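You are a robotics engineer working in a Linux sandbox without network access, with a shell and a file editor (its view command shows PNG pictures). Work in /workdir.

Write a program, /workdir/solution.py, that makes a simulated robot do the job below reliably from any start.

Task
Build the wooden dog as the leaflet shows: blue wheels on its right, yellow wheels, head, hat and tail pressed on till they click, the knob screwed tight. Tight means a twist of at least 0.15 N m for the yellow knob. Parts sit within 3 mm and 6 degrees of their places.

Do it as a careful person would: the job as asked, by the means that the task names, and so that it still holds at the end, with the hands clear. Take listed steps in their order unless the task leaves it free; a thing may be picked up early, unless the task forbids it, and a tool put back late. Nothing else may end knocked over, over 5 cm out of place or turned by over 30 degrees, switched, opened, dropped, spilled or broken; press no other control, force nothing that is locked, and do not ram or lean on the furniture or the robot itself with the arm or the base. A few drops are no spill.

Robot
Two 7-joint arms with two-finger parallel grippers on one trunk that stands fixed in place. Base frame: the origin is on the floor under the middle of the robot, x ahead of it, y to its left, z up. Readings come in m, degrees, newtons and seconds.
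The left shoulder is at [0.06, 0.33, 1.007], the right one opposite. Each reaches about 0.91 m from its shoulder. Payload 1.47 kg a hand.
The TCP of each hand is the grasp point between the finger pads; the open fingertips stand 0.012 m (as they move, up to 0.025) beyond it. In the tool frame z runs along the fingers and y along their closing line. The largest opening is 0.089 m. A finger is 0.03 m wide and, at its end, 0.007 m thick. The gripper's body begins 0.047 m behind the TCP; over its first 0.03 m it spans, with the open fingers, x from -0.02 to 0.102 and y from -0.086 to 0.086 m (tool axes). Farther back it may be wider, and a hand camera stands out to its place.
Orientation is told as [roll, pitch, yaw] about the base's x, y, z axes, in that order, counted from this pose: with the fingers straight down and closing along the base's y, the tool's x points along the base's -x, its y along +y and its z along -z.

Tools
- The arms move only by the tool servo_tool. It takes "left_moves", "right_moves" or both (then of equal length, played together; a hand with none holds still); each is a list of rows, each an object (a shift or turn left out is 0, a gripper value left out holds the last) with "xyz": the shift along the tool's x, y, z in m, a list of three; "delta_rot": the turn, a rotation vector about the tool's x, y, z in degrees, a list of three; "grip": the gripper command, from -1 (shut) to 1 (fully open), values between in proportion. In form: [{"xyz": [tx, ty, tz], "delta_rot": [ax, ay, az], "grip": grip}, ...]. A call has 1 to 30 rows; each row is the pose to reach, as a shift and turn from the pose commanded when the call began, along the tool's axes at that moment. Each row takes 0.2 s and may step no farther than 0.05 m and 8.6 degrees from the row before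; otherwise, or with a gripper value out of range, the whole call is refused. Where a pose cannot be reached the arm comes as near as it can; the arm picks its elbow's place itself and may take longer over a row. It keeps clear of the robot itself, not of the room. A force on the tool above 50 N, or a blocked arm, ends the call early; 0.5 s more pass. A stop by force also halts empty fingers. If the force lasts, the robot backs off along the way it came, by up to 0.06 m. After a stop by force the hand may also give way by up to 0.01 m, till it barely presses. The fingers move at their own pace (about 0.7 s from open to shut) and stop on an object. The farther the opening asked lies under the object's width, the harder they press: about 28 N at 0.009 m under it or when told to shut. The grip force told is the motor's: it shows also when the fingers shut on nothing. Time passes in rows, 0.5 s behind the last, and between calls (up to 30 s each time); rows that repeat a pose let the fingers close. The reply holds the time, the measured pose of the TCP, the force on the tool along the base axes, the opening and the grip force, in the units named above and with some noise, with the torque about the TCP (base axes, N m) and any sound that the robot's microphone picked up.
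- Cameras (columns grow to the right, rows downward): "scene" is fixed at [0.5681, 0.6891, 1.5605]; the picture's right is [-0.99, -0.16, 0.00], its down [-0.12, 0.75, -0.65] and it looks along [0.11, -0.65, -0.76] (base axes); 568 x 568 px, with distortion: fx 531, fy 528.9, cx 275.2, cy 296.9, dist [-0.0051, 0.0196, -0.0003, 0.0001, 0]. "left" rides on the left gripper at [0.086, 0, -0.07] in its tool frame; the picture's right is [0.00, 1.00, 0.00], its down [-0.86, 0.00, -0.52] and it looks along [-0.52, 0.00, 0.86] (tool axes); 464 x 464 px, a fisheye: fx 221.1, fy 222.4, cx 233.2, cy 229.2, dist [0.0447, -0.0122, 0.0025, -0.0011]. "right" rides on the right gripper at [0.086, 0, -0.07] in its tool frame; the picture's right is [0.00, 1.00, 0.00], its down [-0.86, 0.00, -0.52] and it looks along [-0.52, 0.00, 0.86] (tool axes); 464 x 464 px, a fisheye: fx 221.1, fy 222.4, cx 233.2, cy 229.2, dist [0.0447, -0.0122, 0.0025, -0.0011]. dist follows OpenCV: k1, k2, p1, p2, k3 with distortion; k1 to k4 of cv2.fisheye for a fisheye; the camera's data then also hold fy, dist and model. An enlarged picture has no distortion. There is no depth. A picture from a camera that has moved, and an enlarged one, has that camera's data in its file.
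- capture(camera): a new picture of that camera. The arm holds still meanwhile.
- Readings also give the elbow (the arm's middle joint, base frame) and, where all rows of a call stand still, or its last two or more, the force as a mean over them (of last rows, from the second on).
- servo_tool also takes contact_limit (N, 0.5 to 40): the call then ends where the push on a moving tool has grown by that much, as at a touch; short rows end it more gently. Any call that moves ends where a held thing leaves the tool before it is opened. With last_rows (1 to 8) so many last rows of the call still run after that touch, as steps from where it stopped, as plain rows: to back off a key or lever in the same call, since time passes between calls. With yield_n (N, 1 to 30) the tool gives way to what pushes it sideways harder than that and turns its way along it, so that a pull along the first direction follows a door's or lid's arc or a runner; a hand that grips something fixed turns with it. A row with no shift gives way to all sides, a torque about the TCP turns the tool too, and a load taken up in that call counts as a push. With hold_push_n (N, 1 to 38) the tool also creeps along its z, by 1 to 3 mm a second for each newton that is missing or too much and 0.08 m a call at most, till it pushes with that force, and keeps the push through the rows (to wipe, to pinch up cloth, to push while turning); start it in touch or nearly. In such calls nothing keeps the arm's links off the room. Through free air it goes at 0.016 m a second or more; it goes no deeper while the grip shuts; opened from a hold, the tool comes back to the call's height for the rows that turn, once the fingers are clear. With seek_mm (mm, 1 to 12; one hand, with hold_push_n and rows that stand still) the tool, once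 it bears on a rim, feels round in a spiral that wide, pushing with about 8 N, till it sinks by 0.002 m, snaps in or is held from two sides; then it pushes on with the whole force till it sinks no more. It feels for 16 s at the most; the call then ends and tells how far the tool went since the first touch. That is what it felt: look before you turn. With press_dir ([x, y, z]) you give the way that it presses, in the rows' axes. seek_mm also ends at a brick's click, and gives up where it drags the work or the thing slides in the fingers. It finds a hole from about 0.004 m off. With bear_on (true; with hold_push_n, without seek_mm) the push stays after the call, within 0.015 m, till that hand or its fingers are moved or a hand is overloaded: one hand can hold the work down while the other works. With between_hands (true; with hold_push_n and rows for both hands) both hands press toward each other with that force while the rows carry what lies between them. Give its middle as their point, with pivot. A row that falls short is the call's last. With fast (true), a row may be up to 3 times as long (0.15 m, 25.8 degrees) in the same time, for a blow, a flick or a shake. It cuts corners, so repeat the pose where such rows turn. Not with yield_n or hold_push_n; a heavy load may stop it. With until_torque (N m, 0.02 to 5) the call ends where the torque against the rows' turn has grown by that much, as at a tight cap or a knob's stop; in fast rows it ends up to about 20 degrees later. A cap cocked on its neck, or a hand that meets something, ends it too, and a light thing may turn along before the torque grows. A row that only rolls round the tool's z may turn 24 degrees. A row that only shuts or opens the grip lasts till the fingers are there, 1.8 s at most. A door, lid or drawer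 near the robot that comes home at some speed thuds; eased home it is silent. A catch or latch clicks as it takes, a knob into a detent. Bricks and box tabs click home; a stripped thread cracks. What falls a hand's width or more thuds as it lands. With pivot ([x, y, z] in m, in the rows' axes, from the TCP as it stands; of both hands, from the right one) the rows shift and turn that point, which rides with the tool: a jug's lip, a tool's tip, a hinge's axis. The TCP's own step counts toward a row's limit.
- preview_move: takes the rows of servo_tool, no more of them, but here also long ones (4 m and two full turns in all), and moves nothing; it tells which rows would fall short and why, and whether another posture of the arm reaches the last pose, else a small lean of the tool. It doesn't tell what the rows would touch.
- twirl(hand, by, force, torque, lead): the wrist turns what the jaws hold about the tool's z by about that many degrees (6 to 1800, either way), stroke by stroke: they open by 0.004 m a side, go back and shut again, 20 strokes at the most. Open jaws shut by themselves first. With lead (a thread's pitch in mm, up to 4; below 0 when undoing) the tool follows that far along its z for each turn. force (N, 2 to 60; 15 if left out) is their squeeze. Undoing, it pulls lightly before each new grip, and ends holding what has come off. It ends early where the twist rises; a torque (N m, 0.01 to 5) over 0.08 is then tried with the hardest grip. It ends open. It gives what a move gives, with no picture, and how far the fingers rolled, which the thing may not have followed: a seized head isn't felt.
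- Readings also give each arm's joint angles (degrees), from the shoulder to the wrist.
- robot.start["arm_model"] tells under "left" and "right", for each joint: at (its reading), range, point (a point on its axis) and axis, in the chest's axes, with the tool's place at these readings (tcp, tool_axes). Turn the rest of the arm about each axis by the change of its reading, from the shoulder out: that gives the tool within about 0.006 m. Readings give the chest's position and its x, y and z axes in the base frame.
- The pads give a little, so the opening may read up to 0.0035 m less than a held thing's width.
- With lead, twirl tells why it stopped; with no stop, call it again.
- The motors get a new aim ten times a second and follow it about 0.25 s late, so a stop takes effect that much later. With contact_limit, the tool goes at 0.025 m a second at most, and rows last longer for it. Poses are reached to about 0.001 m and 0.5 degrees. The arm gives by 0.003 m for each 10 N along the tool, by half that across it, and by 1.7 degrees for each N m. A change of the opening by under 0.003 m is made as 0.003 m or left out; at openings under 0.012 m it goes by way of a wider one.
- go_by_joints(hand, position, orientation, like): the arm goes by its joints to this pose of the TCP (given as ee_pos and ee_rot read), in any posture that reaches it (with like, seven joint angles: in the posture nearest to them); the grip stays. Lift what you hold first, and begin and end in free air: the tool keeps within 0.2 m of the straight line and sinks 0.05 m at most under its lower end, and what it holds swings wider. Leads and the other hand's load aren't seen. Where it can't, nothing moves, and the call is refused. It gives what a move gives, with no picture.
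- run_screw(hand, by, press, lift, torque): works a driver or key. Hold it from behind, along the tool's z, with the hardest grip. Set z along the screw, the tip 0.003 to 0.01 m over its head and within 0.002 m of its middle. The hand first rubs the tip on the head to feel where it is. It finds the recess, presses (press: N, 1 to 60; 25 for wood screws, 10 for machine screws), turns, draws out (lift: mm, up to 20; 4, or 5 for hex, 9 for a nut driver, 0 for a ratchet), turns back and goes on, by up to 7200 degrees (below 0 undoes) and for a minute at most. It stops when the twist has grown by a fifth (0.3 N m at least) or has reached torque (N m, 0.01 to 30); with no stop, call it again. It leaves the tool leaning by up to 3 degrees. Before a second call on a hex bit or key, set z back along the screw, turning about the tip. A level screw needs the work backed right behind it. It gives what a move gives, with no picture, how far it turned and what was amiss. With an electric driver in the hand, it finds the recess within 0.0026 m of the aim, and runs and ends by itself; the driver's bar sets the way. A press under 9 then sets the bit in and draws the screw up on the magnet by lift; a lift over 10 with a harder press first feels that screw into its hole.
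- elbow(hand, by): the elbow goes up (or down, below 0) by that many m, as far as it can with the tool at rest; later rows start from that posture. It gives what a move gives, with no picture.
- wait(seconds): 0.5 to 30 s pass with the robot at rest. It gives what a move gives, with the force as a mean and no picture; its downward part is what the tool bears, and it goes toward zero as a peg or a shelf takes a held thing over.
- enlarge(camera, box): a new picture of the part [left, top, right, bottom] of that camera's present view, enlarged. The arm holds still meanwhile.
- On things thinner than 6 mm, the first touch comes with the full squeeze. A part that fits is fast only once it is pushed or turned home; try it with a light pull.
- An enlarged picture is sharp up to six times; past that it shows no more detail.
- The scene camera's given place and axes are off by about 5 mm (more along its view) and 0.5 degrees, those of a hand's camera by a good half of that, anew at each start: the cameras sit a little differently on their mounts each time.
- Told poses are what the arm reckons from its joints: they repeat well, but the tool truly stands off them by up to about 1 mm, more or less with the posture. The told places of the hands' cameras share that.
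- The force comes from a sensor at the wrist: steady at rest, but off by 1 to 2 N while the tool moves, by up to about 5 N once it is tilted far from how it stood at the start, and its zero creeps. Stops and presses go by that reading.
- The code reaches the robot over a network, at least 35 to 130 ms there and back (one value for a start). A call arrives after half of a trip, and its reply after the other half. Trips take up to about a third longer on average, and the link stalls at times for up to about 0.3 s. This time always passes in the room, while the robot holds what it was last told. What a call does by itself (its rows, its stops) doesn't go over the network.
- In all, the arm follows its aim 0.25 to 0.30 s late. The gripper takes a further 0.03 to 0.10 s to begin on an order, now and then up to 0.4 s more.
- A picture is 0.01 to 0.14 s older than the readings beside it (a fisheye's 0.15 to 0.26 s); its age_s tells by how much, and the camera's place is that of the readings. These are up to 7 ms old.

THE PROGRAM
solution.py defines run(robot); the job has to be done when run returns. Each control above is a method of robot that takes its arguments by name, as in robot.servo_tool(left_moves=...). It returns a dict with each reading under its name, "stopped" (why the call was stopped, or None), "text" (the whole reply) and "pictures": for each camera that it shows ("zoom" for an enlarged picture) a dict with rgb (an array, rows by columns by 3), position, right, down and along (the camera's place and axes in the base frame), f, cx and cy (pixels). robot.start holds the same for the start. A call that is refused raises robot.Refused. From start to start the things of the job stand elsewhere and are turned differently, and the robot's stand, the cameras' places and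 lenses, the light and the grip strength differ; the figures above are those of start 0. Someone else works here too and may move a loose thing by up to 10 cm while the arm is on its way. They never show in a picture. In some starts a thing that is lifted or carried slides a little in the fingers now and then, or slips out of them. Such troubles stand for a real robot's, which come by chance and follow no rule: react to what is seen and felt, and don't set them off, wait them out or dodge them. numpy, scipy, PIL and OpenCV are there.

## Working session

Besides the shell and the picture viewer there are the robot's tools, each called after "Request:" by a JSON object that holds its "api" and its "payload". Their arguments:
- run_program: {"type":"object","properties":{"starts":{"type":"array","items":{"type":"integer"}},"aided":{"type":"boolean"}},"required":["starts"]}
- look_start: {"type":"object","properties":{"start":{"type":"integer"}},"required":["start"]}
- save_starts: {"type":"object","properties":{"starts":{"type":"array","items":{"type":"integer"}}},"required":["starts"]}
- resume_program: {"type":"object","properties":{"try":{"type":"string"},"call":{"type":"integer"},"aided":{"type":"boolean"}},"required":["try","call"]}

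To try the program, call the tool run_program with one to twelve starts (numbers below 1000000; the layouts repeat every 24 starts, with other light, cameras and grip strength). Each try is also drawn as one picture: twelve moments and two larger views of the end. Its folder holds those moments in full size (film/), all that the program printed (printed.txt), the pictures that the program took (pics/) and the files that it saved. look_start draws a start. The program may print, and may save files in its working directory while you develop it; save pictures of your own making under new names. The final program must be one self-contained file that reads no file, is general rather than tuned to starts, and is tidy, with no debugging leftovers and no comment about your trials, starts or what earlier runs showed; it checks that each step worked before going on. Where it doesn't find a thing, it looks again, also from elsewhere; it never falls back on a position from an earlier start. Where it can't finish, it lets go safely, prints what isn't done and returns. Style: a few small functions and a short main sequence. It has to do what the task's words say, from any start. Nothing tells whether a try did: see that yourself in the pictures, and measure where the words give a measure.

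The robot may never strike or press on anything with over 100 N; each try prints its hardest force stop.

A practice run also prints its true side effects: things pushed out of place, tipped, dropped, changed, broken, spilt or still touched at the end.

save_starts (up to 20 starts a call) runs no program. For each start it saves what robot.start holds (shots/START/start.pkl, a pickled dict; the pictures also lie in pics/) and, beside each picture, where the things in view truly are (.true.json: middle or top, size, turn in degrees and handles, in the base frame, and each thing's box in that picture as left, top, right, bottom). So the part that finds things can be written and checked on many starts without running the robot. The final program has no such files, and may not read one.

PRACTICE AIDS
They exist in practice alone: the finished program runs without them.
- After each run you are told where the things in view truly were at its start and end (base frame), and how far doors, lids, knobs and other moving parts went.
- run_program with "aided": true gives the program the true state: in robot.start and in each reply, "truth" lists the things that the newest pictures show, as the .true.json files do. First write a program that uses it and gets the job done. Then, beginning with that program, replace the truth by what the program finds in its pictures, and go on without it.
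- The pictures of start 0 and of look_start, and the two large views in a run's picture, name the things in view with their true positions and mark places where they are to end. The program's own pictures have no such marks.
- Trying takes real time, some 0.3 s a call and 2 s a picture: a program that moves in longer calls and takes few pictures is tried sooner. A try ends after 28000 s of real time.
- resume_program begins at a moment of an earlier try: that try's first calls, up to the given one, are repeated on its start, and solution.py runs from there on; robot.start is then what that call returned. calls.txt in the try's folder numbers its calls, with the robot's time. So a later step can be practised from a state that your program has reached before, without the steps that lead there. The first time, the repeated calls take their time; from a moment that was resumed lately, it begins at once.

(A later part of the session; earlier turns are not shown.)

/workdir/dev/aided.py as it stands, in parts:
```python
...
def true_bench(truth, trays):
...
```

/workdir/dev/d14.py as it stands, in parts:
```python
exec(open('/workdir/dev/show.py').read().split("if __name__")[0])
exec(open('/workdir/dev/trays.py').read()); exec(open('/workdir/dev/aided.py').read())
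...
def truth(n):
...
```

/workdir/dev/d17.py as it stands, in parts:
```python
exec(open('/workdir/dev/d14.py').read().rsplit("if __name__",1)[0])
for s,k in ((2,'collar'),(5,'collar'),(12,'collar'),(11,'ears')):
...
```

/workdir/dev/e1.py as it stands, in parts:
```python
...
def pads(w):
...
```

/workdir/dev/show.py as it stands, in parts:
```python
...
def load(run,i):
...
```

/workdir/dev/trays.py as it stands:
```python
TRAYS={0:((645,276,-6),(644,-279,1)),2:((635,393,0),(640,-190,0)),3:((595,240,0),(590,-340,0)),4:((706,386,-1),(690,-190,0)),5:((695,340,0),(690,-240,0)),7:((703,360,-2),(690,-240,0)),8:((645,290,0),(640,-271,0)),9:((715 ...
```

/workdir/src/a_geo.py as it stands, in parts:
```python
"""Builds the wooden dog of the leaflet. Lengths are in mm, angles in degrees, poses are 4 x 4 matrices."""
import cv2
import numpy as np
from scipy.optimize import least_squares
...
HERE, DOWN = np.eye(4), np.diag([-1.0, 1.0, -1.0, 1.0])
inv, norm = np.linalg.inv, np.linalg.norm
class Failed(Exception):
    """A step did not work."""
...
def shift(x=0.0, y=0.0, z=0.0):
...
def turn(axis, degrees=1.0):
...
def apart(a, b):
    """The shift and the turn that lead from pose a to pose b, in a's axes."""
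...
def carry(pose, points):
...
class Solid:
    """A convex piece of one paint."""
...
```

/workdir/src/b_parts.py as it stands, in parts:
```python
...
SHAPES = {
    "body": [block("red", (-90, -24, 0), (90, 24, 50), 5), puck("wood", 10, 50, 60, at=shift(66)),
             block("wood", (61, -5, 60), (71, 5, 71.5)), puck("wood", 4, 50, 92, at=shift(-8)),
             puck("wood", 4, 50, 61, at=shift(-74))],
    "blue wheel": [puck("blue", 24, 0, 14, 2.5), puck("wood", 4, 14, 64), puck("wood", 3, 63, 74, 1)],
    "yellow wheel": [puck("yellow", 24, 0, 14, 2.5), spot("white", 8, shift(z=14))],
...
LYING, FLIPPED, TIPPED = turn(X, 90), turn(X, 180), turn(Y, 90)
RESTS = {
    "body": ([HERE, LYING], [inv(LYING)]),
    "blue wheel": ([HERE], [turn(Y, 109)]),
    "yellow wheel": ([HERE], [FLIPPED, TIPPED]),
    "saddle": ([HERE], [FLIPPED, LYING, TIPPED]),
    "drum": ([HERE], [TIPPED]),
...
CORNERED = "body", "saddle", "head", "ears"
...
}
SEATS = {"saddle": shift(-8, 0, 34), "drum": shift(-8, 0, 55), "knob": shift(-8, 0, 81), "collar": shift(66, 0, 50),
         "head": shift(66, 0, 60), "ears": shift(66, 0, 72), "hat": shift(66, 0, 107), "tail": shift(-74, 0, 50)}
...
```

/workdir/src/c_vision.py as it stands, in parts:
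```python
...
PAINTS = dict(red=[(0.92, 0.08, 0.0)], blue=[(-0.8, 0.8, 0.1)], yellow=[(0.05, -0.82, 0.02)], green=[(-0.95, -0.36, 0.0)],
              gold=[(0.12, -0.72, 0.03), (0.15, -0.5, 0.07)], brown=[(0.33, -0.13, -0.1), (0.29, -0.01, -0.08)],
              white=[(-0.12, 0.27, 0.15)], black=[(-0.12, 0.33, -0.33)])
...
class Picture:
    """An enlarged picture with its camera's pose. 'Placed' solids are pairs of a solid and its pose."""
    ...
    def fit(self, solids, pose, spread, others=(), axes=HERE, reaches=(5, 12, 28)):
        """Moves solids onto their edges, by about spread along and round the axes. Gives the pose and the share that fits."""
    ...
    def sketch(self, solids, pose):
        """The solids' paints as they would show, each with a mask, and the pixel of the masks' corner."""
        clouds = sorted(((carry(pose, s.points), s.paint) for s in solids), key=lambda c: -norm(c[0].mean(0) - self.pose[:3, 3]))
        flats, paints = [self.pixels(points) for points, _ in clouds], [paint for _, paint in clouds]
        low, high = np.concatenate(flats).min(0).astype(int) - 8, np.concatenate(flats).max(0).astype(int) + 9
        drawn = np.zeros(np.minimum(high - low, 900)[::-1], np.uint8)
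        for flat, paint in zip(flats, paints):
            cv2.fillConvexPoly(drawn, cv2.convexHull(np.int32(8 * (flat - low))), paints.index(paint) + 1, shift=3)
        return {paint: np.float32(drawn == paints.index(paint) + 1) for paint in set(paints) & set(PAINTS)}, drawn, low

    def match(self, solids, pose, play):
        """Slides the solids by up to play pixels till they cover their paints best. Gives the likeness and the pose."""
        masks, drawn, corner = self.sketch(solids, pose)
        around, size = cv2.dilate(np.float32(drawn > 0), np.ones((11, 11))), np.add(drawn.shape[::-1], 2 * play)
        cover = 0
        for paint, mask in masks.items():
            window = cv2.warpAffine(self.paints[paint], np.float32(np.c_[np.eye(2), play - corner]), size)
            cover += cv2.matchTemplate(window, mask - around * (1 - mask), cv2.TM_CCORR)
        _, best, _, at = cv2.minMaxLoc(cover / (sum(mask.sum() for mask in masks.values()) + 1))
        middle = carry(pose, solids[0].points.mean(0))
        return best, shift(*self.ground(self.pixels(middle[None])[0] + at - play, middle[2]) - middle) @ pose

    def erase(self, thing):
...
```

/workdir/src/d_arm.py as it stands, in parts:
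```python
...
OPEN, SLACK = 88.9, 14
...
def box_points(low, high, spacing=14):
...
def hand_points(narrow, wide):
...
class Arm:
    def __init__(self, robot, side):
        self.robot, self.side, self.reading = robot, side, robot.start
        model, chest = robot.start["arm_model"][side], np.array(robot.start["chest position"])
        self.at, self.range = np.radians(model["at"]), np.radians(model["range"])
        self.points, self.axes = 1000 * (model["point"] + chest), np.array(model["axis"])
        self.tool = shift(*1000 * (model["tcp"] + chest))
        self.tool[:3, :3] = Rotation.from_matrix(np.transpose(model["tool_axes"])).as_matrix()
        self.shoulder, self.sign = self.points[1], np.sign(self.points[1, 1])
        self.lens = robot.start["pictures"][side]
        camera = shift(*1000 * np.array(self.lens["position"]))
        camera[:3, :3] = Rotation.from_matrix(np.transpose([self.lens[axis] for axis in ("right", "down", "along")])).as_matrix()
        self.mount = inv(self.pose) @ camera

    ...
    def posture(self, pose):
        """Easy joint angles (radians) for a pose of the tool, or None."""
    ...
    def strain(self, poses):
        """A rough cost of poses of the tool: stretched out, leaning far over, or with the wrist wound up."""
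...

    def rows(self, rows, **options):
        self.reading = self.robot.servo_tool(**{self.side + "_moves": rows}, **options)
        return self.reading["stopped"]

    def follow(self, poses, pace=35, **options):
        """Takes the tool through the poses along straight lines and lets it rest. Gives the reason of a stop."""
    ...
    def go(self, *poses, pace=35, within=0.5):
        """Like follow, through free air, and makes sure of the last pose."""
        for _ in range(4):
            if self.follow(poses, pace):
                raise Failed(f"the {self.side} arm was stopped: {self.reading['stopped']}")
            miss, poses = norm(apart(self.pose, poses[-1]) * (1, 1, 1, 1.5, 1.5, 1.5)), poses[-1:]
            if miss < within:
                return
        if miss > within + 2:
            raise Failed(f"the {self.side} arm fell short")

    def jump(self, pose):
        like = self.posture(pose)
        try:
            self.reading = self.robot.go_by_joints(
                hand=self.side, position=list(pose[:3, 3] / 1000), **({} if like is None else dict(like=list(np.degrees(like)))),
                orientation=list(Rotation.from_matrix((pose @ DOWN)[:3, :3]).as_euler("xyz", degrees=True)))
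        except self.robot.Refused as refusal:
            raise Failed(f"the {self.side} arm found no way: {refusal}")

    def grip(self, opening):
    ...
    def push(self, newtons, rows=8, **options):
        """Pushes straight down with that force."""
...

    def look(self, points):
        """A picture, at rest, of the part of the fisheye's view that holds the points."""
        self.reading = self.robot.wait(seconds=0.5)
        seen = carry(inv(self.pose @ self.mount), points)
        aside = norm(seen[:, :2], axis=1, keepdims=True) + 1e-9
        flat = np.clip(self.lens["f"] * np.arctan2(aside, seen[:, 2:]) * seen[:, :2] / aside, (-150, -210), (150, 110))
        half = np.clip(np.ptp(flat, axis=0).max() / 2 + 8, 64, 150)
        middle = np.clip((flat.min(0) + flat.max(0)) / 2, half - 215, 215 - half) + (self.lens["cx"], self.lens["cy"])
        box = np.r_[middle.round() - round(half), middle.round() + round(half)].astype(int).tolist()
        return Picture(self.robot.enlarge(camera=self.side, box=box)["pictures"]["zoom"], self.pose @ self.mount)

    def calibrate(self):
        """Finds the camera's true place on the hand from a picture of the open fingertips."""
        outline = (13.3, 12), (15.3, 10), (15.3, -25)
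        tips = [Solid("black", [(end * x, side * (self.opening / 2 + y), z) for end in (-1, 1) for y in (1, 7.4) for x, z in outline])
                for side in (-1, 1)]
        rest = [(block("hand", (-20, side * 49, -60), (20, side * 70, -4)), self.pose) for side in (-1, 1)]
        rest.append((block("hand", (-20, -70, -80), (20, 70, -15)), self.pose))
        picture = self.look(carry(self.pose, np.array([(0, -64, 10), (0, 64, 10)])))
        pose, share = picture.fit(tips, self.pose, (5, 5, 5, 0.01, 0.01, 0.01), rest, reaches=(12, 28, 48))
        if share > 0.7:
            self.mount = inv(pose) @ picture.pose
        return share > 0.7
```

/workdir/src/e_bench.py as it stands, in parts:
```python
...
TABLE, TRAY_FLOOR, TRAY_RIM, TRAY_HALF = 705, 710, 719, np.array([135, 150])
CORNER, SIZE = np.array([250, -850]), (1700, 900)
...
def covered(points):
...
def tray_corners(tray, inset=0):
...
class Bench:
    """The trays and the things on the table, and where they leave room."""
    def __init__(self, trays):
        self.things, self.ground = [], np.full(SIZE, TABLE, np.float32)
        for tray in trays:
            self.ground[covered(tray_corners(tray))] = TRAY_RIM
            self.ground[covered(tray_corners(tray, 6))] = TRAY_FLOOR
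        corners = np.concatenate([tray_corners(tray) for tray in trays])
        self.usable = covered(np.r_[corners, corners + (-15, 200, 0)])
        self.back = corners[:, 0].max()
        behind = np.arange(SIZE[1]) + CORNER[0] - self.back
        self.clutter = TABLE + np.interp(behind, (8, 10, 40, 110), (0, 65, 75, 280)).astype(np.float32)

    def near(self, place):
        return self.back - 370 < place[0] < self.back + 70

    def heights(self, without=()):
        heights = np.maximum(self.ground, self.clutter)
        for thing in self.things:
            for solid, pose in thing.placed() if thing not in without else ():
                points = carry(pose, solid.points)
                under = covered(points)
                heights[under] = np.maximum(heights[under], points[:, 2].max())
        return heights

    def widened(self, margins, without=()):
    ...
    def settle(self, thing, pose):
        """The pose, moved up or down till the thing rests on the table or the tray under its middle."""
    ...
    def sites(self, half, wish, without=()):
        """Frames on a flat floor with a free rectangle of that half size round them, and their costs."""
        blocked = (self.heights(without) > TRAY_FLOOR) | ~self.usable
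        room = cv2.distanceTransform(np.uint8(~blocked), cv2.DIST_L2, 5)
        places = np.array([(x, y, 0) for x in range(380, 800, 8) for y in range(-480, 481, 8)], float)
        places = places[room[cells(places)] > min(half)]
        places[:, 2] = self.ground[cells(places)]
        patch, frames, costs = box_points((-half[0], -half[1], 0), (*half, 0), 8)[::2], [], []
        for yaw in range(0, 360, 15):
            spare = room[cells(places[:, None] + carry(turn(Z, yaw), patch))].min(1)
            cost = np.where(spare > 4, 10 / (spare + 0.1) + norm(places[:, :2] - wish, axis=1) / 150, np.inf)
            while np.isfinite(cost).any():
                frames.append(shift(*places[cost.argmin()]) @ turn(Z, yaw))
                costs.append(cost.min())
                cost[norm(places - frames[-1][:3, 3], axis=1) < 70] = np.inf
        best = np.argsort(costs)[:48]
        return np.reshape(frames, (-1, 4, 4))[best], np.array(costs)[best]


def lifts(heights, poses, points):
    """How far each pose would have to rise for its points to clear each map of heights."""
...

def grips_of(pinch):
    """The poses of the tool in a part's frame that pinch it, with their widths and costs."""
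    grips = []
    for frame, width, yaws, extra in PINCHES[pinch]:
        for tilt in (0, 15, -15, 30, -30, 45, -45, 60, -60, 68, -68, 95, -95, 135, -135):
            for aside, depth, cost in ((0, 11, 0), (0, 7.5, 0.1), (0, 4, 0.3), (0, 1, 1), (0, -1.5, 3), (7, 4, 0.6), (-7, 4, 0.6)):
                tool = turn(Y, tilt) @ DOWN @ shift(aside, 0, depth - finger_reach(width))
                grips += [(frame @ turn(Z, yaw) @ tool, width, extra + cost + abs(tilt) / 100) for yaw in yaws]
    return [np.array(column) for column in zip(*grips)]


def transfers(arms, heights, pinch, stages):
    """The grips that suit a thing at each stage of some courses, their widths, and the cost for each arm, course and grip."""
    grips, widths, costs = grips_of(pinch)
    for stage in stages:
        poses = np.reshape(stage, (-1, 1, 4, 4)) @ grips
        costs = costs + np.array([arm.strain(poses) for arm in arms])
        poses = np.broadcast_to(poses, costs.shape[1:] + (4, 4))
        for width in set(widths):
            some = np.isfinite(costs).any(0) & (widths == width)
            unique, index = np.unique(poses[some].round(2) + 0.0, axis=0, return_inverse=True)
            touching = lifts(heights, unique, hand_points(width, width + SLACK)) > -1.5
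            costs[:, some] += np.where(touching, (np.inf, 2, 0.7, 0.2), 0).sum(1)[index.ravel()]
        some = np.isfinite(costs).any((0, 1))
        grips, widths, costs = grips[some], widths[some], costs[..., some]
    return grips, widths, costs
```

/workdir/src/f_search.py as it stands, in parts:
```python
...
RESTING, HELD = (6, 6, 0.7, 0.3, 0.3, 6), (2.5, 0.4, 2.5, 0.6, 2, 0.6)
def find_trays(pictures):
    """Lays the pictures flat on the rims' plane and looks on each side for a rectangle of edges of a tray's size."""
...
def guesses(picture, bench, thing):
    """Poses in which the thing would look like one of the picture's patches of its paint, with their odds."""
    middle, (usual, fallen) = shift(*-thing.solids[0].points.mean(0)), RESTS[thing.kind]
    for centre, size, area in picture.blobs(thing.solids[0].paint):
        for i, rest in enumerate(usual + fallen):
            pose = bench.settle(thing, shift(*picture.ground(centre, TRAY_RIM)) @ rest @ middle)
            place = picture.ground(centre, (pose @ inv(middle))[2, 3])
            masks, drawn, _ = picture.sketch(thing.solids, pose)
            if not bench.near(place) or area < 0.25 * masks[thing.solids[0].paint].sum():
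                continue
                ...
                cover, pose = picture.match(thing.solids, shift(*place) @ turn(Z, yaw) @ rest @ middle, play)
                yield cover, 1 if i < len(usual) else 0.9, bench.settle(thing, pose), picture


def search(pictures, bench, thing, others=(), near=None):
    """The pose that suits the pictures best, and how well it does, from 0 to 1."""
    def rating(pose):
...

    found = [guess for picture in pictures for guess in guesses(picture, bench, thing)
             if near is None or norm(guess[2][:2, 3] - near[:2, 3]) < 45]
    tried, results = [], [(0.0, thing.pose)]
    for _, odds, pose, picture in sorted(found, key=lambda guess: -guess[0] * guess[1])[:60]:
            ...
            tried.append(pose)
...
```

```bash
cd /workdir && python - <<'E'
s=open('src/c_vision.py').read()
s=s.replace("for paint in set(paints) & set(PAINTS)}, drawn, low","for paint in set(paints) - {\"wood\"}}, drawn, low")
s=s.replace("""        around, size = cv2.dilate(np.float32(drawn > 0), np.ones((11, 11))), np.add(drawn.shape[::-1], 2 * play)
        cover = 0
""","""        around = cv2.dilate(np.float32(drawn > 0), np.ones((11, 11))) - 0.7 * masks.pop("hole", 0)
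        cover, size = 0, np.add(drawn.shape[::-1], 2 * play)
""")
open('src/c_vision.py','w').write(s)
s=open('src/f_search.py').read()
s=s.replace("yield cover, 1 if i < len(usual) else 0.9,","yield cover, 1 if i < len(usual) else 0.85,")
a=s.index("    tried, results = [], ")
s=s[:a]+'''    tried, results = {1: [], 0.85: []}, [(0.0, thing.pose)]
    for _, odds, pose, picture in sorted(found, key=lambda guess: -guess[0]):
        if len(tried[odds]) < 4 and all(np.abs(apart(pose, other)).max() > 20 for other in tried[odds]):
            tried[odds].append(pose)
            pose, share = picture.fit(thing.solids, pose, RESTING, others, reaches=(5, 12))
            results.append((odds * (0.7 * rating(pose) + 0.3 * share), pose))
    score, pose = max(results, key=lambda result: result[0])
    return pose, score
'''
open('src/f_search.py','w').write(s)
E
(python dev/d14.py 0 2 3 4 5 7 > /tmp/a & python dev/d14.py 8 9 10 11 12 14 > /tmp/b; wait); cat /tmp/a /tmp/b | cut -d'|' -f1,2,8-
```

```text
0 body 0.89 1/0 | head 0.74 4/1 | drum 0.53 1 | ears 0.80 2/1 | coll 0.82 1 | knob 0.84 1 | hat 0.64 2 | tail 0.76 1/168 14s
2 body 0.92 2/0 | head 0.84 2/1 | drum 0.48 1 | ears 0.79 1/2 | coll 0.70 1 | knob 0.86 1 | hat 0.71 2 | tail 0.77 1/168 13s
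3 body 0.89 2/0 | head 0.69 2/0 | drum 0.57 3 | ears 0.72 2/0 | coll 0.73 3 | knob 0.82 3 | hat 0.67 3 | tail 0.70 3/0 14s
4 body 0.88 3/1 | head 0.71 4/0 | drum 0.46 2 | ears 0.78 2/0 | coll 0.80 2 | knob 0.76 2 | hat 0.63 2 | tail 0.74 1/106 17s
5 body 0.88 2/0 | head 0.78 2/1 | drum 0.47 1 | ears 0.70 3/1 | coll 0.74 2 | knob 0.85 1 | hat 0.66 1 | tail 0.77 2/107 12s
7 body 0.89 1/1 | head 0.79 3/0 | drum 0.45 3 | ears 0.75 2/1 | coll 0.84 2 | knob 0.79 5 | hat 0.67 1 | tail 0.75 1/168 13s
8 body 0.88 2/0 | head 0.72 3/0 | drum 0.46 3 | ears 0.76 2/1 | coll 0.84 3 | knob 0.73 2 | hat 0.68 2 | tail 0.81 3/119 13s
9 body 0.89 2/0 | head 0.76 3/1 | drum 0.51 2 | ears 0.64 5/4 | coll 0.75 1 | knob 0.84 1 | hat 0.69 2 | tail 0.81 1/168 15s
10 body 0.88 2/0 | head 0.73 6/0 | drum 0.47 2 | ears 0.74 3/3 | coll 0.70 2 | knob 0.78 1 | hat 0.67 3 | tail 0.81 3/168 15s
11 body 0.87 4/0 | head 0.80 4/0 | drum 0.50 4 | ears 0.52 6/6 | coll 0.84 0 | knob 0.81 4 | hat 0.65 4 | tail 0.69 3/168 16s
12 body 0.87 4/0 | head 0.84 5/1 | drum 0.53 3 | ears 0.76 4/0 | coll 0.76 1 | knob 0.87 5 | hat 0.67 5 | tail 0.78 1/168 14s
14 body 0.89 3/0 | head 0.78 1/0 | drum 0.46 2 | ears 0.82 4/0 | coll 0.88 1 | knob 0.87 3 | hat 0.70 3 | tail 0.78 1/168 12s
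```

```bash
cd /workdir && python - <<'E'
s=open('src/b_parts.py').read()
a=s.index("SEATS = {")
s=s[:a]+'''
# Where a part belongs in the body's frame, and how far above that its hole meets the peg.
WHEEL_SEATS = {kind: [shift(x, y, 12) @ turn(X, -90) for x in (60, -60)] for kind, y in (("blue wheel", -38), ("yellow wheel", 26))}
SEATS = {"saddle": (shift(-8, 0, 34), 42), "drum": (shift(-8, 0, 55), 37), "knob": (shift(-8, 0, 81), 11),
         "collar": (shift(66, 0, 50), 21.5), "head": (shift(66, 0, 60), 11.5), "ears": (shift(66, 0, 72), 30),
         "hat": (shift(66, 0, 107), 10), "tail": (shift(-74, 0, 50), 11)}


class Thing:
    def __init__(self, kind, pose=HERE):
        self.kind, self.pose, self.solids = kind, pose, list(SHAPES[kind])

    def placed(self):
        return [(solid, self.pose) for solid in self.solids]

    def points(self, pose=None):
        return carry(self.pose if pose is None else pose, np.concatenate([solid.points for solid in self.solids]))

    def middle(self):
        return carry(self.pose, self.solids[0].points.mean(0))

    def alike(self, pose):
        """The pose and those that differ only by the part's symmetry."""
        step = 15 if self.kind not in CORNERED else 180 if self.kind in ("saddle", "ears") else 360
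        return np.array([pose @ turn(Z, yaw) for yaw in range(0, 360, step)])
'''
open('src/b_parts.py','w').write(s)

s=open('src/d_arm.py').read()
s=s.replace("self.robot, self.side, self.reading = robot, side, robot.start","self.robot, self.side, self.reading, self.held, self.hold = robot, side, robot.start, None, HERE")
s=s.replace('''        self.reading = self.robot.servo_tool(**{self.side + "_moves": rows}, **options)
        return self.reading["stopped"]
''','''        return self.note(self.robot.servo_tool(**{self.side + "_moves": rows}, **options))
''')
s=s.replace('''    def rows(self''','''    def note(self, reading):
        """Takes in a reply; what the hand holds rides along. Gives the reason of a stop."""
        self.reading = reading
        if self.held:
            self.held.pose = self.pose @ inv(self.hold)
        return reading["stopped"]

    def rows(self''')
s=s.replace("self.reading = self.robot.go_by_joints(","self.note(self.robot.go_by_joints(").replace('''.as_euler("xyz", degrees=True)))
        except''','''.as_euler("xyz", degrees=True))))
        except''').replace("self.reading = self.robot.wait(seconds=0.5)","self.note(self.robot.wait(seconds=0.5))")
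s=s.replace('''    def look(self, points):
        """A picture, at rest, of the part of the fisheye's view that holds the points."""
        self.note(self.robot.wait(seconds=0.5))
''','''    def picture(self, box):
        self.note(self.robot.wait(seconds=0.5))
        return Picture(self.robot.enlarge(camera=self.side, box=box)["pictures"]["zoom"], self.pose @ self.mount)

    def look(self, points):
        """A picture of the part of the fisheye's view that holds the points."""
''').replace('''        box = np.r_[middle.round() - round(half), middle.round() + round(half)].astype(int).tolist()
        return Picture(self.robot.enlarge(camera=self.side, box=box)["pictures"]["zoom"], self.pose @ self.mount)
''','''        return self.picture(np.r_[middle.round() - round(half), middle.round() + round(half)].astype(int).tolist())
''').replace("share > 0.7","share > 0.62")
s=s.replace('''    def jump(self''','''    def miss(self, pose):
        return norm(apart(self.pose, pose) * (1, 1, 1, 1.5, 1.5, 1.5))

    def descend(self, by, pace=1.5, newtons=3):
        """Goes straight down till the tool touches something. Gives the reason of a stop."""
        return self.follow([shift(z=-by) @ self.pose], pace, contact_limit=newtons)

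    def jump(self''').replace('''            miss, poses = norm(apart(self.pose, poses[-1]) * (1, 1, 1, 1.5, 1.5, 1.5)), poses[-1:]
            if miss < within:
                return
        if miss > within + 2:''','''            poses = poses[-1:]
            if self.miss(poses[0]) < within:
                return
        if self.miss(poses[0]) > within + 2:''')
open('src/d_arm.py','w').write(s)

s=open('src/e_bench.py').read()
a=s.index("        corners = np.concatenate([tray_corners"); b=s.index("        for thing in self.things:\n            for solid")
s=s[:a]+'''        corners = np.concatenate([tray_corners(tray) for tray in trays])
        self.usable = covered(np.r_[corners, corners + (-15, 200, 0)])
        self.back, self.middle = corners[:, 0].max(), corners[:, :2].mean(0)

    def near(self, place):
        return self.back - 370 < place[0] < self.back + 70

    def heights(self, without=()):
        """The height of the bench's top, with a wall for the toys and the leaflet that stand behind the parts."""
        behind = np.arange(SIZE[1]) + CORNER[0] - max([self.back] + [thing.middle()[0] + 40 for thing in self.things])
        heights = np.maximum(self.ground, TABLE + np.float32(np.interp(behind, (8, 10, 40, 110), (0, 65, 75, 280))))
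'''+s[b:]
s=s.replace("range(-480, 481, 8)","range(-560, 761, 8)").replace("range(380, 800, 8)","range(380, 840, 8)")
s=s.replace('''def grips_of(pinch):
    """The poses of the tool in a part's frame that pinch it, with their widths and costs."""''','''def grips_of(pinch, straight):
    """The poses of the tool in a part's frame that pinch it, with their widths and costs."""''')
s=s.replace('''    return [np.array(column) for column in zip(*grips)]''','''    grips = [grip for grip in grips if not straight or (grip[0][2, 2] < -0.99 and norm(grip[0][:2, 3]) < 1)]
    return [np.array(column) for column in zip(*grips)]''')
s=s.replace("def transfers(arms, heights, pinch, stages):","def transfers(arms, heights, pinch, stages, straight=False):").replace("= grips_of(pinch)","= grips_of(pinch, straight)")
s=s.replace("def grips_of(","@cache\ndef grips_of(")
open('src/e_bench.py','w').write(s)
s=open('src/a_geo.py').read()
s=s.replace("import cv2\n","from functools import cache\n\nimport cv2\n",1)
open('src/a_geo.py','w').write(s)

s=open('src/f_search.py').read()
s=s.replace('''    tried, results = {1: [], 0.85: []}, [(0.0, thing.pose)]
''','''    if near is not None:
        found.append((1, 1, near, pictures[0]))
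    tried, results = {1: [], 0.85: []}, [(0.0, thing.pose)]
''').replace("norm(guess[2][:2, 3] - near[:2, 3]) < 45","norm(thing.points(guess[2]).mean(0) - thing.points(near).mean(0)) < 45")
open('src/f_search.py','w').write(s)

open('src/g_shop.py','w').write('''

# ---------------------------------------------------------------- handling things

MARGINS, FOUND = (1, 3, 6, 11), 0.35


class Workshop:
    """The arms, what they know of the bench, and the handling of one thing at a time."""

    def __init__(self, robot):
        self.arms, self.bench, self.dog, self.surveys = [Arm(robot, "left"), Arm(robot, "right")], None, Thing("body"), 0
        self.loose = [Thing(kind) for kind in ("head", "saddle", "blue wheel", "blue wheel", "yellow wheel", "yellow wheel",
                                               "drum", "ears", "collar", "knob", "hat", "tail")]

    def prepare(self):
        for arm in self.arms:
            for x, y, lean in ((660, 300, 45), (640, 480, 45), (600, 220, 35)):
                arm.jump(shift(x, y * arm.sign, 900) @ turn(Z, 180) @ turn(Y, lean) @ DOWN)
                if arm.calibrate():
                    break
            arm.jump(self.outlook(arm))

    def outlook(self, arm, y=430, x=530):
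        return shift(x, y * arm.sign, 1000) @ turn(Z, 180) @ turn(Y, 14) @ DOWN

    def park(self, arm):
        if arm.miss(self.outlook(arm)) > 15:
            self.fly(arm, self.outlook(arm))

    def survey(self):
        """Finds the trays and all things from four outlooks, which change from one survey to the next."""
        x, y = ((530, 0), (490, 50), (570, -40))[self.surveys % 3]
        self.surveys, pictures = self.surveys + 1, []
        for arm in self.arms:
            self.park(arm)
        for arm in self.arms:
            for outlook in (self.outlook(arm, 140 + y, x), self.outlook(arm, 430 + y, x)):
                arm.go(outlook, within=5)
                pictures.append(arm.picture([100, 24, 366, 290]))
        self.bench = Bench(find_trays(pictures))
        for thing in [self.dog] + self.loose:
            pose, score = search(pictures, self.bench, thing)
            if score > FOUND:
                thing.pose = pose
                self.bench.things.append(thing)
                for picture in pictures:
                    picture.erase(thing)

    def parts(self, kind):
        parts = [thing for thing in self.loose if thing.kind == kind and thing in self.bench.things]
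        if not parts or self.dog not in self.bench.things:
            raise Failed(f"the {kind if not parts else 'body'} is not to be seen")
        return parts

    def fly(self, arm, pose):
        """Takes the hand up, over everything, and to the pose or above it."""
        points, way = hand_points(arm.opening, arm.opening), arm.way(pose)
        if arm.held:
            own = arm.held.points(HERE)
            points = np.r_[points, carry(inv(arm.hold), box_points(own.min(0), own.max(0)))]
        top = max([TRAY_RIM] + [thing.points()[:, 2].max() for thing in self.loose if thing is not arm.held])
        heights = np.maximum(self.bench.widened([15], [arm.held]), top)
        level = (way[:, 2, 3] + lifts(heights, way, points)[:, 0]).max() + 12
        way[:, 2, 3] = np.maximum(way[:, 2, 3], level)
        if arm.follow(way):
            raise Failed(f"the {arm.side} arm was stopped: {arm.reading['stopped']}")
        if arm.miss(way[-1]) > 12:
            arm.follow([shift(z=max(level + 70 - arm.pose[2, 3], 0)) @ arm.pose])
            arm.jump(shift(z=max(level + 70 - way[-1][2, 3], 0)) @ way[-1])

    def reach(self, arm, pose):
        """Brings the tool to a pose from above, feeling its way down. The other arm keeps out of the way."""
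        self.park(self.arms[arm is self.arms[0]])
        self.fly(arm, pose)
        arm.go(shift(z=arm.pose[2, 3] - pose[2, 3]) @ pose, within=1.5)
        if arm.pose[2, 3] > pose[2, 3] + 1 and arm.follow([pose], 5, contact_limit=6):
            raise Failed(f"the {arm.side} hand met something on its way down")

    def others(self, arm, thing):
        near = [other for other in self.bench.things if other is not thing and norm(other.middle() - thing.middle()) < 240]
        return arm.placed() + [placed for other in near for placed in other.placed()]

    def inspect(self, thing):
        """Finds a thing anew from close by, if need be from a second side."""
        above = shift(*thing.middle()[:2], max(thing.points()[:, 2].max(), 755) + 55)
        views = np.array([above @ turn(Z, yaw) @ turn(Y, lean) @ DOWN @ shift(-25) for yaw in range(0, 360, 30) for lean in (0, 25, 45)])
        costs = np.array([arm.strain(views) + 0.002 * arm.miss(above @ DOWN) for arm in self.arms])
        for _ in range(2):
            a, v = np.unravel_index(costs.argmin(), costs.shape)
            if np.isinf(costs[a, v]):
                break
            self.reach(self.arms[a], views[v])
            picture = self.arms[a].look(np.concatenate([thing.points() + (x, y, 0) for x in (-15, 15) for y in (-15, 15)]))
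            pose, score = search([picture], self.bench, thing, self.others(self.arms[a], thing), thing.pose)
            if score > FOUND + 0.1:
                thing.pose = pose
                return
            costs[:, views[:, :3, 0] @ views[v, :3, 0] > 0.3] = np.inf
        raise Failed(f"the {thing.kind} is not where it was")

    def locate(self, arm, thing, *spreads, axes=HERE):
        """Fits a thing to a new picture, with ever wider spreads till it fits well."""
        picture, best = arm.look(thing.points()), (0, None)
        for spread in spreads:
            pose, share = picture.fit(thing.solids, thing.pose, spread, self.others(arm, thing), axes)
            best = (share, pose) if share > best[0] + 0.05 else best
            if best[0] > 0.8:
                break
        if best[0] < 0.45:
            raise Failed(f"the {thing.kind} is not where it should be")
        thing.pose = best[1]

    def measure_hold(self, arm):
        self.locate(arm, arm.held, HELD, np.multiply(HELD, (2.5, 1, 2.5, 2, 5, 2)), axes=arm.pose)
        arm.hold = inv(arm.held.pose) @ arm.pose

    def plan(self, thing, stages, costs=0, pinch=None, straight=False):
        """The best arm, grip, width and course for taking a thing through the stages, or None."""
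        pinch = pinch or ("flank" if thing is self.dog and thing.pose[2, 2] < 0.7 else thing.kind)
        grips, widths, total = transfers(self.arms, self.bench.widened(MARGINS, [thing]), pinch, stages, straight)
        total = total + np.reshape(costs, (-1, 1))
        for i in np.argsort(total, axis=None)[:80]:
            a, k, g = np.unravel_index(i, total.shape)
            course = [stage if stage.ndim == 2 else stage[k] for stage in stages]
            if np.isfinite(total[a, k, g]) and all(self.arms[a].posture(pose @ grips[g]) is not None for pose in course):
                return self.arms[a], grips[g], widths[g], course

    def pick(self, thing, arm, grip, width, course):
        arm.grip(width + SLACK)
        self.reach(arm, course[0] @ grip)
        arm.grip(0)
        if not -4.5 < arm.opening - width < 3:
            raise Failed(f"the grip on the {thing.kind} missed")
        arm.held, arm.hold = thing, inv(thing.pose) @ course[0] @ grip
        return arm, course[-1]

    def fetch(self, thing, goals, straight=False):
        """Picks a thing up so that it can go to one of the goals. Gives the arm and that goal."""
        for _ in range(4):
            self.inspect(thing)
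            righted = goals[0][2, :3] @ thing.pose[2, :3] > 0.9
            plan = righted and self.plan(thing, [thing.pose, goals], straight=straight)
            if plan:
                return self.pick(thing, *plan)
            self.set_down(*self.pick(thing, *self.halfway(thing, goals[0])))
        raise Failed(f"the {thing.kind} cannot be brought to its place")

    def halfway(self, thing, goal):
        """A plan to set a thing down in the open, nearer to the goal and more the right way up."""
        own = thing.points(HERE)
        half = (100, 55) if thing is self.dog else (np.ptp(own, axis=0).max() / 2 + 12,) * 2
        frames, costs = self.bench.sites(half, (goal[:2, 3] + (self.bench.middle[0] - 100, goal[1, 3])) / 2, [thing])
        rests = [rest for rest in sum(RESTS[thing.kind], []) if rest[2, :3] @ goal[2, :3] > min(thing.pose[2, :3] @ goal[2, :3] + 0.2, 0.9)]
        for rest in sorted(rests, key=lambda rest: -rest[2, :3] @ goal[2, :3]):
            poses = [self.bench.settle(thing, frame @ rest @ shift(*-thing.solids[0].points.mean(0))) for frame in frames]
            plan = len(poses) and self.plan(thing, [thing.pose, np.array(poses)], costs)
            if plan:
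                return plan
        raise Failed(f"there is no way to take the {thing.kind}")

    def set_down(self, arm, goal):
        self.reach(arm, shift(z=25) @ goal @ arm.hold)
        self.measure_hold(arm)
        arm.go(shift(z=22) @ goal @ arm.hold, within=1)
        if not arm.descend(17, 4, 4):
            arm.go(shift(z=5) @ goal @ arm.hold)
            arm.descend(7, 1)
        if arm.held.pose[2, 3] > goal[2, 3] + 3:
            raise Failed(f"the {arm.held.kind} met something on its way down")
        arm.held.pose = shift(z=goal[2, 3] - arm.held.pose[2, 3]) @ arm.held.pose
        self.release(arm)

    def release(self, arm):
        arm.held = None
        arm.grip(arm.opening + SLACK)
        arm.go(shift(z=45) @ arm.pose, pace=15, within=8)

    def sink(self, arm, goal, entry, short=2.5):
        """Lowers the held thing's hole over its peg to within short of the goal, feeling round if it bears on the rim."""
        arm.go(shift(z=arm.held.pose[2, 3] - goal[2, 3]) @ goal @ arm.hold, within=1)
        arm.descend(arm.held.pose[2, 3] - goal[2, 3] - entry - 3, 3)
        arm.go(shift(z=max(entry + 3, arm.held.pose[2, 3] - goal[2, 3])) @ goal @ arm.hold, within=0.35)
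        for _ in range(3):
            arm.descend(arm.held.pose[2, 3] - goal[2, 3] + 1.5)
            if arm.held.pose[2, 3] - goal[2, 3] < short:
                return
            arm.push(10, 3, seek_mm=3)
        raise Failed(f"the {arm.held.kind} does not go on")

    def tidy_up(self):
        """After a mishap: sets down what a hand still holds, and frees both hands."""
        for arm in self.arms:
            thing = arm.held
            if thing and arm.opening > 3:
                arm.follow([shift(z=70) @ arm.pose], 10)
                try:
                    rest = turn(Z, -np.degrees(np.arctan2(-thing.pose[0, 1], thing.pose[1, 1]))) @ thing.pose
                    self.set_down(arm, self.resting_place(arm))
                except Failed:
                    arm.descend(arm.held.points()[:, 2].min() - TABLE, 3)
            arm.held = None
            arm.grip(min(arm.opening + SLACK, OPEN))
            arm.follow([shift(z=max(900 - arm.pose[2, 3], 0)) @ arm.pose], 15)

    def resting_place(self, arm):
        """A free place, near by, for the held thing as it hangs in the hand."""
        thing = arm.held
        frames, _ = self.bench.sites((np.ptp(thing.points(HERE), axis=0).max() / 2 + 10,) * 2, thing.middle()[:2], [thing])
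        poses = np.array([self.bench.settle(thing, shift(*frame[:3, 3] - thing.middle()) @ thing.pose) for frame in frames] + [thing.pose])
        clear = lifts(self.bench.widened([4], [thing]), poses @ arm.hold, hand_points(arm.opening, arm.opening + SLACK))[:, 0] < 0
        for pose in poses[:-1][(clear & np.isfinite(arm.strain(poses @ arm.hold)))[:-1]]:
            return pose
        raise Failed(f"there is no room for the {thing.kind}")
'''.replace("                    rest = turn(Z, -np.degrees(np.arctan2(-thing.pose[0, 1], thing.pose[1, 1]))) @ thing.pose\n",""))

open('src/h_build.py','w').write('''

# ---------------------------------------------------------------- building the dog

def rolling(dog, pose, start, end):
    """The body's poses as it rolls over a long bottom edge from one lean to another, each with the pose for the grip.

    The hand follows the first 55 degrees from upright; over the rest the post turns between the pads."""
    own, post, side, way = dog.points(HERE), shift(-8, 0, 79), np.sign(start + end), []
    edge = shift(0, side * (own[:, 1].min() + 2), own[:, 2].min() + 2)
    for share in np.linspace(0, 1, 19):
        lean = start + share * (end - start)
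        now = pose @ edge @ turn(X, -start) @ shift(y=0 if end else -40 * side * share) @ turn(X, lean) @ inv(edge)
        now = shift(z=dog.points(pose)[:, 2].min() - dog.points(now)[:, 2].min()) @ now
        way.append((now, now @ post @ turn(X, np.clip(lean, -55, 55) - lean) @ inv(post)))
    return np.array(way)


def best_site(shop, half, wish, without, *needs):
    """The cheapest free frame at which each need, a pinch and its stages in that frame, can be met."""
    frames, costs = shop.bench.sites(half, wish, without)
    heights = shop.bench.widened(MARGINS, [shop.dog])
    for arms, pinch, stages in needs if len(frames) else ():
        costs = costs + transfers(arms, heights, pinch, [frames @ stage for stage in stages])[2].min((0, 2), initial=20).clip(0, 20)
    if not len(frames) or costs.min() > 20 * len(needs):
        raise Failed("there is no room to work")
    return frames[costs.argmin()]


def roll(shop, start, end):
    """Rolls the body over on the bench by its post."""
    dog = shop.dog
    shop.inspect(dog)
    way = rolling(dog, dog.pose, start, end)
    plan = shop.plan(dog, list(way[[0, 7, 11, 18], 1]), pinch="post")
    if not plan:
        raise Failed("there is no room to roll the body over")
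    arm, _ = shop.pick(dog, *plan)
    arm.held = None
    arm.follow(shift(z=0.5) @ way[1:, 1] @ plan[1], 10, contact_limit=15)
    dog.pose = way[-1, 0]
    shop.release(arm)
    shop.inspect(dog)
    if dog.pose[2, :3] @ way[-1, 0, 2, :3] < 0.98:
        raise Failed("the body did not roll over")


def stand_up(shop):
    if shop.dog.pose[2, 2] < 0.7:
        roll(shop, 90 * np.sign(shop.dog.pose[2, 1]), 0)


def lay_down(shop):
    dog, upright = shop.dog, shift(y=24)
    if dog.pose[2, 1] < 0.7:
        stand_up(shop)
        way = rolling(dog, upright, 0, 90)
        site = best_site(shop, (91, 50), shop.bench.middle + (-60, 150), [dog],
                         (shop.arms, "post", way[[0, 11, 18], 1]), (shop.arms[:1], "flank", way[[18], 0]))
        shop.set_down(*shop.fetch(dog, (site @ upright)[None]))
        roll(shop, 0, 90)


def over_axles(wheels):
    """The pose of the body that lies on two standing blue wheels."""
    front, rear = (wheel.pose[:3, 3] for wheel in wheels)
    return shift(*(front + rear) / 2) @ turn(Z, np.degrees(np.arctan2(*(front - rear)[1::-1]))) @ LYING @ shift(0, 38, -12)


def spacing_error(wheels):
    front, rear = (wheel.pose for wheel in wheels)
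    level = abs(front[2, 3] - rear[2, 3]) < 2.5 and min(front[2, 2], rear[2, 2]) > 0.99
    return abs(norm(front[:3, 3] - rear[:3, 3]) - 120) if level else np.inf


def join(shop, part, seat):
    shop.dog.solids += [Solid(solid.paint, solid.points, seat) for solid in part.solids]
    shop.loose.remove(part)
    shop.bench.things.remove(part)


def mount_blue_wheels(shop):
    """Stands the blue wheels up as far apart as the body's holes, and lowers the body onto their axles, right side down."""
    dog, wheels, lying = shop.dog, shop.parts("blue wheel"), LYING @ shift(0, 38, -19)
    lay_down(shop)
    stand = rolling(Thing("body"), lying, 90, 0)
    site = best_site(shop, (95, 55), shop.bench.middle + (-40, 500), [],
                     (shop.arms[:1], "flank", [lying]), (shop.arms, "post", stand[[0, 7, 18], 1]))
    for wheel, seat in zip(wheels, WHEEL_SEATS["blue wheel"]):
        shop.set_down(*shop.fetch(wheel, wheel.alike(site @ lying @ seat)))
    arm, goal = shop.fetch(dog, over_axles(wheels)[None])
    asides = np.array([shift(z=70) @ goal @ shift(z=z) @ arm.hold for z in (95, -110)])
    shop.reach(arm, asides[arm.strain(asides).argmin()])
    for wheel in wheels:
        shop.locate(arm, wheel, RESTING)
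    if spacing_error(wheels) > 2.5:
        raise Failed("the blue wheels have shifted")
    shop.reach(arm, shift(z=70) @ over_axles(wheels) @ arm.hold)
    shop.measure_hold(arm)
    shop.sink(arm, over_axles(wheels), 60)
    shop.release(arm)
    for wheel, seat in zip(wheels, WHEEL_SEATS["blue wheel"]):
        join(shop, wheel, seat)
    shop.inspect(dog)


def press(shop, arm, goal):
    for newtons in (5, 10, 15, 20, 25, 30, 35):
        arm.push(newtons, 5)
        log("    pressed", newtons, apart(goal, arm.held.pose))


def screw(shop, arm, goal):
    part = arm.held
    for _ in range(4):
        arm.note(arm.robot.twirl(hand=arm.side, by=540, lead=2, torque=0.1))
        arm.held = None
        shop.locate(arm, shop.dog, RESTING)
        shop.locate(arm, part, (1, 1, 4, 1, 1, 1))
        log("    twirled", apart(goal, part.pose), arm["joint angles"])
    part.pose = goal


def put_on(shop, kind, seat, entry, fasten=None):
    dog = shop.dog
    part = shop.parts(kind)[0]
    arm, goal = shop.fetch(part, part.alike(dog.pose @ seat), straight=fasten is screw)
    seat = inv(dog.pose) @ goal
    shop.reach(arm, shift(z=entry + 12) @ goal @ arm.hold)
    shop.locate(arm, dog, RESTING)
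    shop.measure_hold(arm)
    shop.sink(arm, dog.pose @ seat, entry, entry + 1.5 if fasten is screw else entry - 2 if fasten else 2.5)
    if fasten:
        fasten(shop, arm, dog.pose @ seat)
    shop.release(arm)
    shop.locate(arm, dog, RESTING)
    part.pose = dog.pose @ seat
    shop.locate(arm, part, (1, 1, 4, 1, 1, 3))
    log("    SEATED", kind, apart(dog.pose @ seat, part.pose))
    join(shop, part, seat)


def move_to_middle(shop):
    """Stands the dog on its wheels where both arms can work on it from above."""
    dog, standing = shop.dog, shift(z=12)
    stand_up(shop)
    frames, costs = shop.bench.sites((100, 48), shop.bench.middle + (-90, 0), [dog])
    pegs = np.array([shift(x, 0, 110) @ turn(Z, yaw) @ DOWN for x in (-74, 66) for yaw in (0, 90, 180, 270)])
    for arm, weight in zip(shop.arms, (1, 2)):
        costs = costs + weight * arm.strain(frames[:, None] @ pegs).reshape(-1, 2, 4).min(2).max(1).clip(0, 1.5)
    for part in shop.loose:
        offsets = np.abs(np.array([carry(inv(frame), part.middle())[:2] for frame in frames])) - (80, 0)
        costs = costs + np.clip(130 - norm(offsets.clip(0), axis=1), 0, None) / 50
    shop.set_down(*shop.fetch(dog, (frames[costs.argmin()] @ standing)[None]))


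STEPS = [("blue wheels", mount_blue_wheels)]
STEPS += [("yellow wheel", partial(put_on, kind="yellow wheel", seat=seat, entry=10, fasten=press)) for seat in WHEEL_SEATS["yellow wheel"]]
STEPS += [("standing the dog up", move_to_middle)]
STEPS += [(kind, partial(put_on, kind=kind, seat=seat, entry=entry, fasten=dict(knob=screw, head=press, hat=press, tail=press).get(kind)))
          for kind, (seat, entry) in SEATS.items()]


def attempt(shop, step):
    """Does a step; after a mishap it tidies up, looks at everything anew and tries again."""
    for tries in range(3):
        try:
            if tries or not shop.bench:
                shop.survey()
            step(shop)
            return True
        except Failed as failure:
            print("Mishap:", failure)
            shop.tidy_up()
    return False


def run(robot):
    shop = Workshop(robot)
    shop.prepare()
    for done, (_, step) in enumerate(STEPS):
        if not attempt(shop, step):
            print("Not done:", ", ".join(name for name, _ in STEPS[done:]))
            break
    for arm in shop.arms:
        shop.park(arm)
''')
s=open('src/a_geo.py').read().replace("import cache","import cache, partial"); open('src/a_geo.py','w').write(s)
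E
cat > dev/dry.py <<'E'
"""dry run of the planning on true layouts"""
exec(open('/workdir/dev/d14.py').read().rsplit("if __name__",1)[0])
LINE=[]
def log(*a): pass
_plan=Workshop.plan; _tr=transfers
def transfers(*a,**k):
    global LAST
    LAST=_tr(*a,**k); return LAST
def plan(self,thing,stages,costs=0,pinch=None,straight=False):
    p=_plan(self,thing,stages,costs,pinch,straight)
    if p:
        g=[i for i in range(len(LAST[0])) if (LAST[0][i]==p[1]).all()][0]; k=0 if stages[-1].ndim==2 else [i for i in range(len(stages[-1])) if (stages[-1][i]==p[3][-1]).all()][0]
        tl=[round(np.degrees(np.arccos(min(1,-(c@p[1])[2,2])))) for c in (p[3][0],p[3][-1])]
        LINE.append(f"{(pinch or thing.kind)[:4]}:{p[0].side[0].upper()}{LAST[2][self.arms.index(p[0]),k,g]:.1f}"+(f"/{tl[0]},{tl[1]}" if max(tl)>16 else '')+(f"@{p[3][-1][0,3]:.0f},{p[3][-1][1,3]:.0f}" if thing is self.dog and not pinch else ''))
    return p
def pick(self,thing,arm,grip,width,course): arm.held,arm.hold=thing,grip; return arm,course[-1]
def set_down(self,arm,goal): arm.held.pose=goal; arm.held=None
def sink(self,arm,goal,*a): arm.held.pose=goal
def release(self,arm): arm.held=None
nop=lambda *a,**k:None
for k,v in dict(plan=plan,pick=pick,set_down=set_down,sink=sink,release=release,inspect=nop,reach=nop,locate=nop,measure_hold=nop).items(): setattr(Workshop,k,v)
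Arm.follow=nop; Arm.push=nop
class R:
    def twirl(self,**k): return self.start
for s in map(int,sys.argv[1:]):
    r=R(); r.start=pickle.load(open(f'/workdir/shots/{s}/start.pkl','rb')); shop=Workshop(r); t=time.time(); LINE.clear()
    shop.bench=true_bench(truth(s),[shift(*a[:2])@turn(Z,a[2]) for a in TRAYS[s]])
    shop.dog=[t for t in shop.bench.things if t.kind=='body'][0]; shop.loose=[t for t in shop.bench.things if t.kind!='body']
    for name,step in STEPS:
        if isinstance(step,partial) and step.keywords['fasten']: step=partial(put_on,**{**step.keywords}); step.keywords['fasten'].__code__=(lambda a,b,c:None).__code__
        try: step(shop)
        except Failed as e: LINE.append(f'!!!{name}: {e}'); break
    print(s,' '.join(LINE),'%.0fs'%(time.time()-t),flush=True)
E
(python dev/dry.py 0 2 3 4 5 7 > /tmp/a 2>&1 & python dev/dry.py 8 9 10 11 12 14 > /tmp/b 2>&1; wait); cat /tmp/a /tmp/b | tail -30
```

```text
0 body:R0.7@580,24 post:L1.3/15,40 blue:L0.5 blue:L0.4 body:L0.4@641,546 yell:L0.8 yell:L0.5 post:L1.5/40,15 body:L0.4@620,0 sadd:R2.4 drum:R0.5 knob:R0.9 coll:L3.4 head:R2.4/30,60 head:R0.8 ears:R1.6 hat:R1.0 !!!tail: there is no way to take the tail 15s
2 body:L0.5@620,128 post:L1.3/15,40 blue:L0.4 blue:L0.5 body:L0.6@612,613 yell:L0.6 yell:L0.9 post:L2.3/5,60 body:L0.4@604,104 sadd:R1.6 drum:R1.1 knob:R1.6 coll:L0.8 head:R7.7/30,60 head:L0.5 ears:L1.8 hat:R1.5/30,30 !!!tail: there is no way to take the tail 14s
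3 body:L0.5@604,32 post:R1.9/15,40 blue:L0.4 blue:L0.2 body:L0.4@612,483 yell:L0.6 yell:L0.5 post:L1.6/40,15 body:L0.9@620,-48 sadd:R1.7 drum:R0.3 knob:R0.7 coll:L0.8 head:R0.7 ears:R1.4 hat:R0.8 tail:L1.8 10s
4 body:L0.8@660,104 post:L1.5/0,55 blue:L0.7/30,30 blue:L0.6 body:L0.7@668,683 yell:L1.8 yell:L0.9 post:L3.0/55,0 body:L0.5@620,96 sadd:R2.2 drum:R1.0 knob:R2.3/30,30 knob:L1.1 knob:L1.6 coll:L1.3 head:R3.8/30,60 head:R0.9 ears:R1.9 hat:R1.2 !!!tail: there is no way to take the tail 10s
5 body:L2.5/30,30@682,615 post:L2.1/0,55 blue:L0.3 blue:L0.6 body:L1.2@724,349 yell:L6.7 yell:L1.6 post:L3.6/10,45 body:L0.8@644,48 sadd:R2.1 drum:R0.6 knob:R3.2 coll:L1.5 !!!head: there is no way to take the head 10s
7 body:L1.1/30,30@771,322 post:L3.4/0,55 blue:L0.7/30,30 blue:L0.3 body:L1.2@689,626 yell:L1.6 yell:L0.7 post:L2.3/55,0 body:L0.6@684,104 sadd:L1.8 drum:R1.0/30,30 knob:R0.6 knob:L0.9 coll:L3.8 head:R4.2/22,68 head:R2.2/45,45 ears:R3.3/45,45 hat:R1.9/30,30 !!!tail: there is no way to take the tail 10s
8 body:R0.8@604,16 post:L1.5/0,55 blue:L0.6 blue:L0.4 body:L0.4@604,595 yell:L0.7 yell:L0.5 post:L1.5/40,15 body:L0.6@564,8 sadd:R1.2 drum:R0.5 knob:R3.6 coll:L0.8 head:R2.8/30,60 head:L0.4 ears:R1.4 hat:R0.9 !!!tail: there is no way to take the tail 12s
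9 body:L1.3/30,30@680,435 post:L1.9/15,40 blue:R0.8/30,30 blue:R0.5 body:L5.0@716,-78 yell:R2.0 yell:L1.5 post:R3.1/55,0 body:R0.6@700,-88 sadd:R1.8 drum:R0.6 knob:R1.1 coll:L2.2 coll:R1.5 head:R2.0/60,30 head:R1.4 ears:R2.4/30,30 hat:R1.2 !!!tail: there is no way to take the tail 11s
10 body:L0.6@604,64 post:L1.4/15,40 blue:L0.6 blue:L0.4 body:L0.5@644,603 yell:L1.2 yell:L0.6 post:L1.8/40,15 body:L0.6@572,48 sadd:R1.4 drum:R0.4 knob:R0.9 coll:L0.7 head:L6.1/22,68 head:L0.5 ears:R1.5 hat:R1.0 !!!tail: there is no way to take the tail 14s
11 body:L0.8@691,42 post:L1.9/0,55 blue:L0.4 blue:L0.4 body:L0.6@620,595 yell:L0.8 yell:L0.5 post:L1.6/40,15 body:L0.4@652,48 sadd:L1.5 drum:R0.7 knob:R0.5 knob:L0.8 coll:L1.3 head:R2.5/30,60 head:R1.0 ears:R1.5 hat:R1.0 !!!tail: there is no way to take the tail 15s
12 body:L2.0/45,45@660,544 post:L1.8/15,40 blue:R0.8/30,30 blue:L0.7/30,30 body:L1.4/45,45@724,-69 yell:R2.6 yell:L2.5 post:R7.5/55,0 body:R0.6@660,-40 sadd:R1.5 drum:R0.5 knob:R1.6 coll:L4.8 head:R2.3/60,30 head:R0.8 ears:R1.9 hat:R1.0 !!!tail: there is no way to take the tail 9s
14 body:L1.7/45,45@668,176 post:L2.4/45,10 blue:L0.5 blue:L0.5 body:L0.5@676,499 yell:L1.2 yell:L0.6 post:L1.9/40,15 body:L0.8@692,168 sadd:R3.1/45,45 drum:R1.3/30,30 knob:R0.8 knob:L0.9 coll:L1.1 head:L2.6/30,60 head:L0.6 ears:R2.1/30,30 hat:R1.6/30,30 !!!tail: there is no way to take the tail 11s
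```

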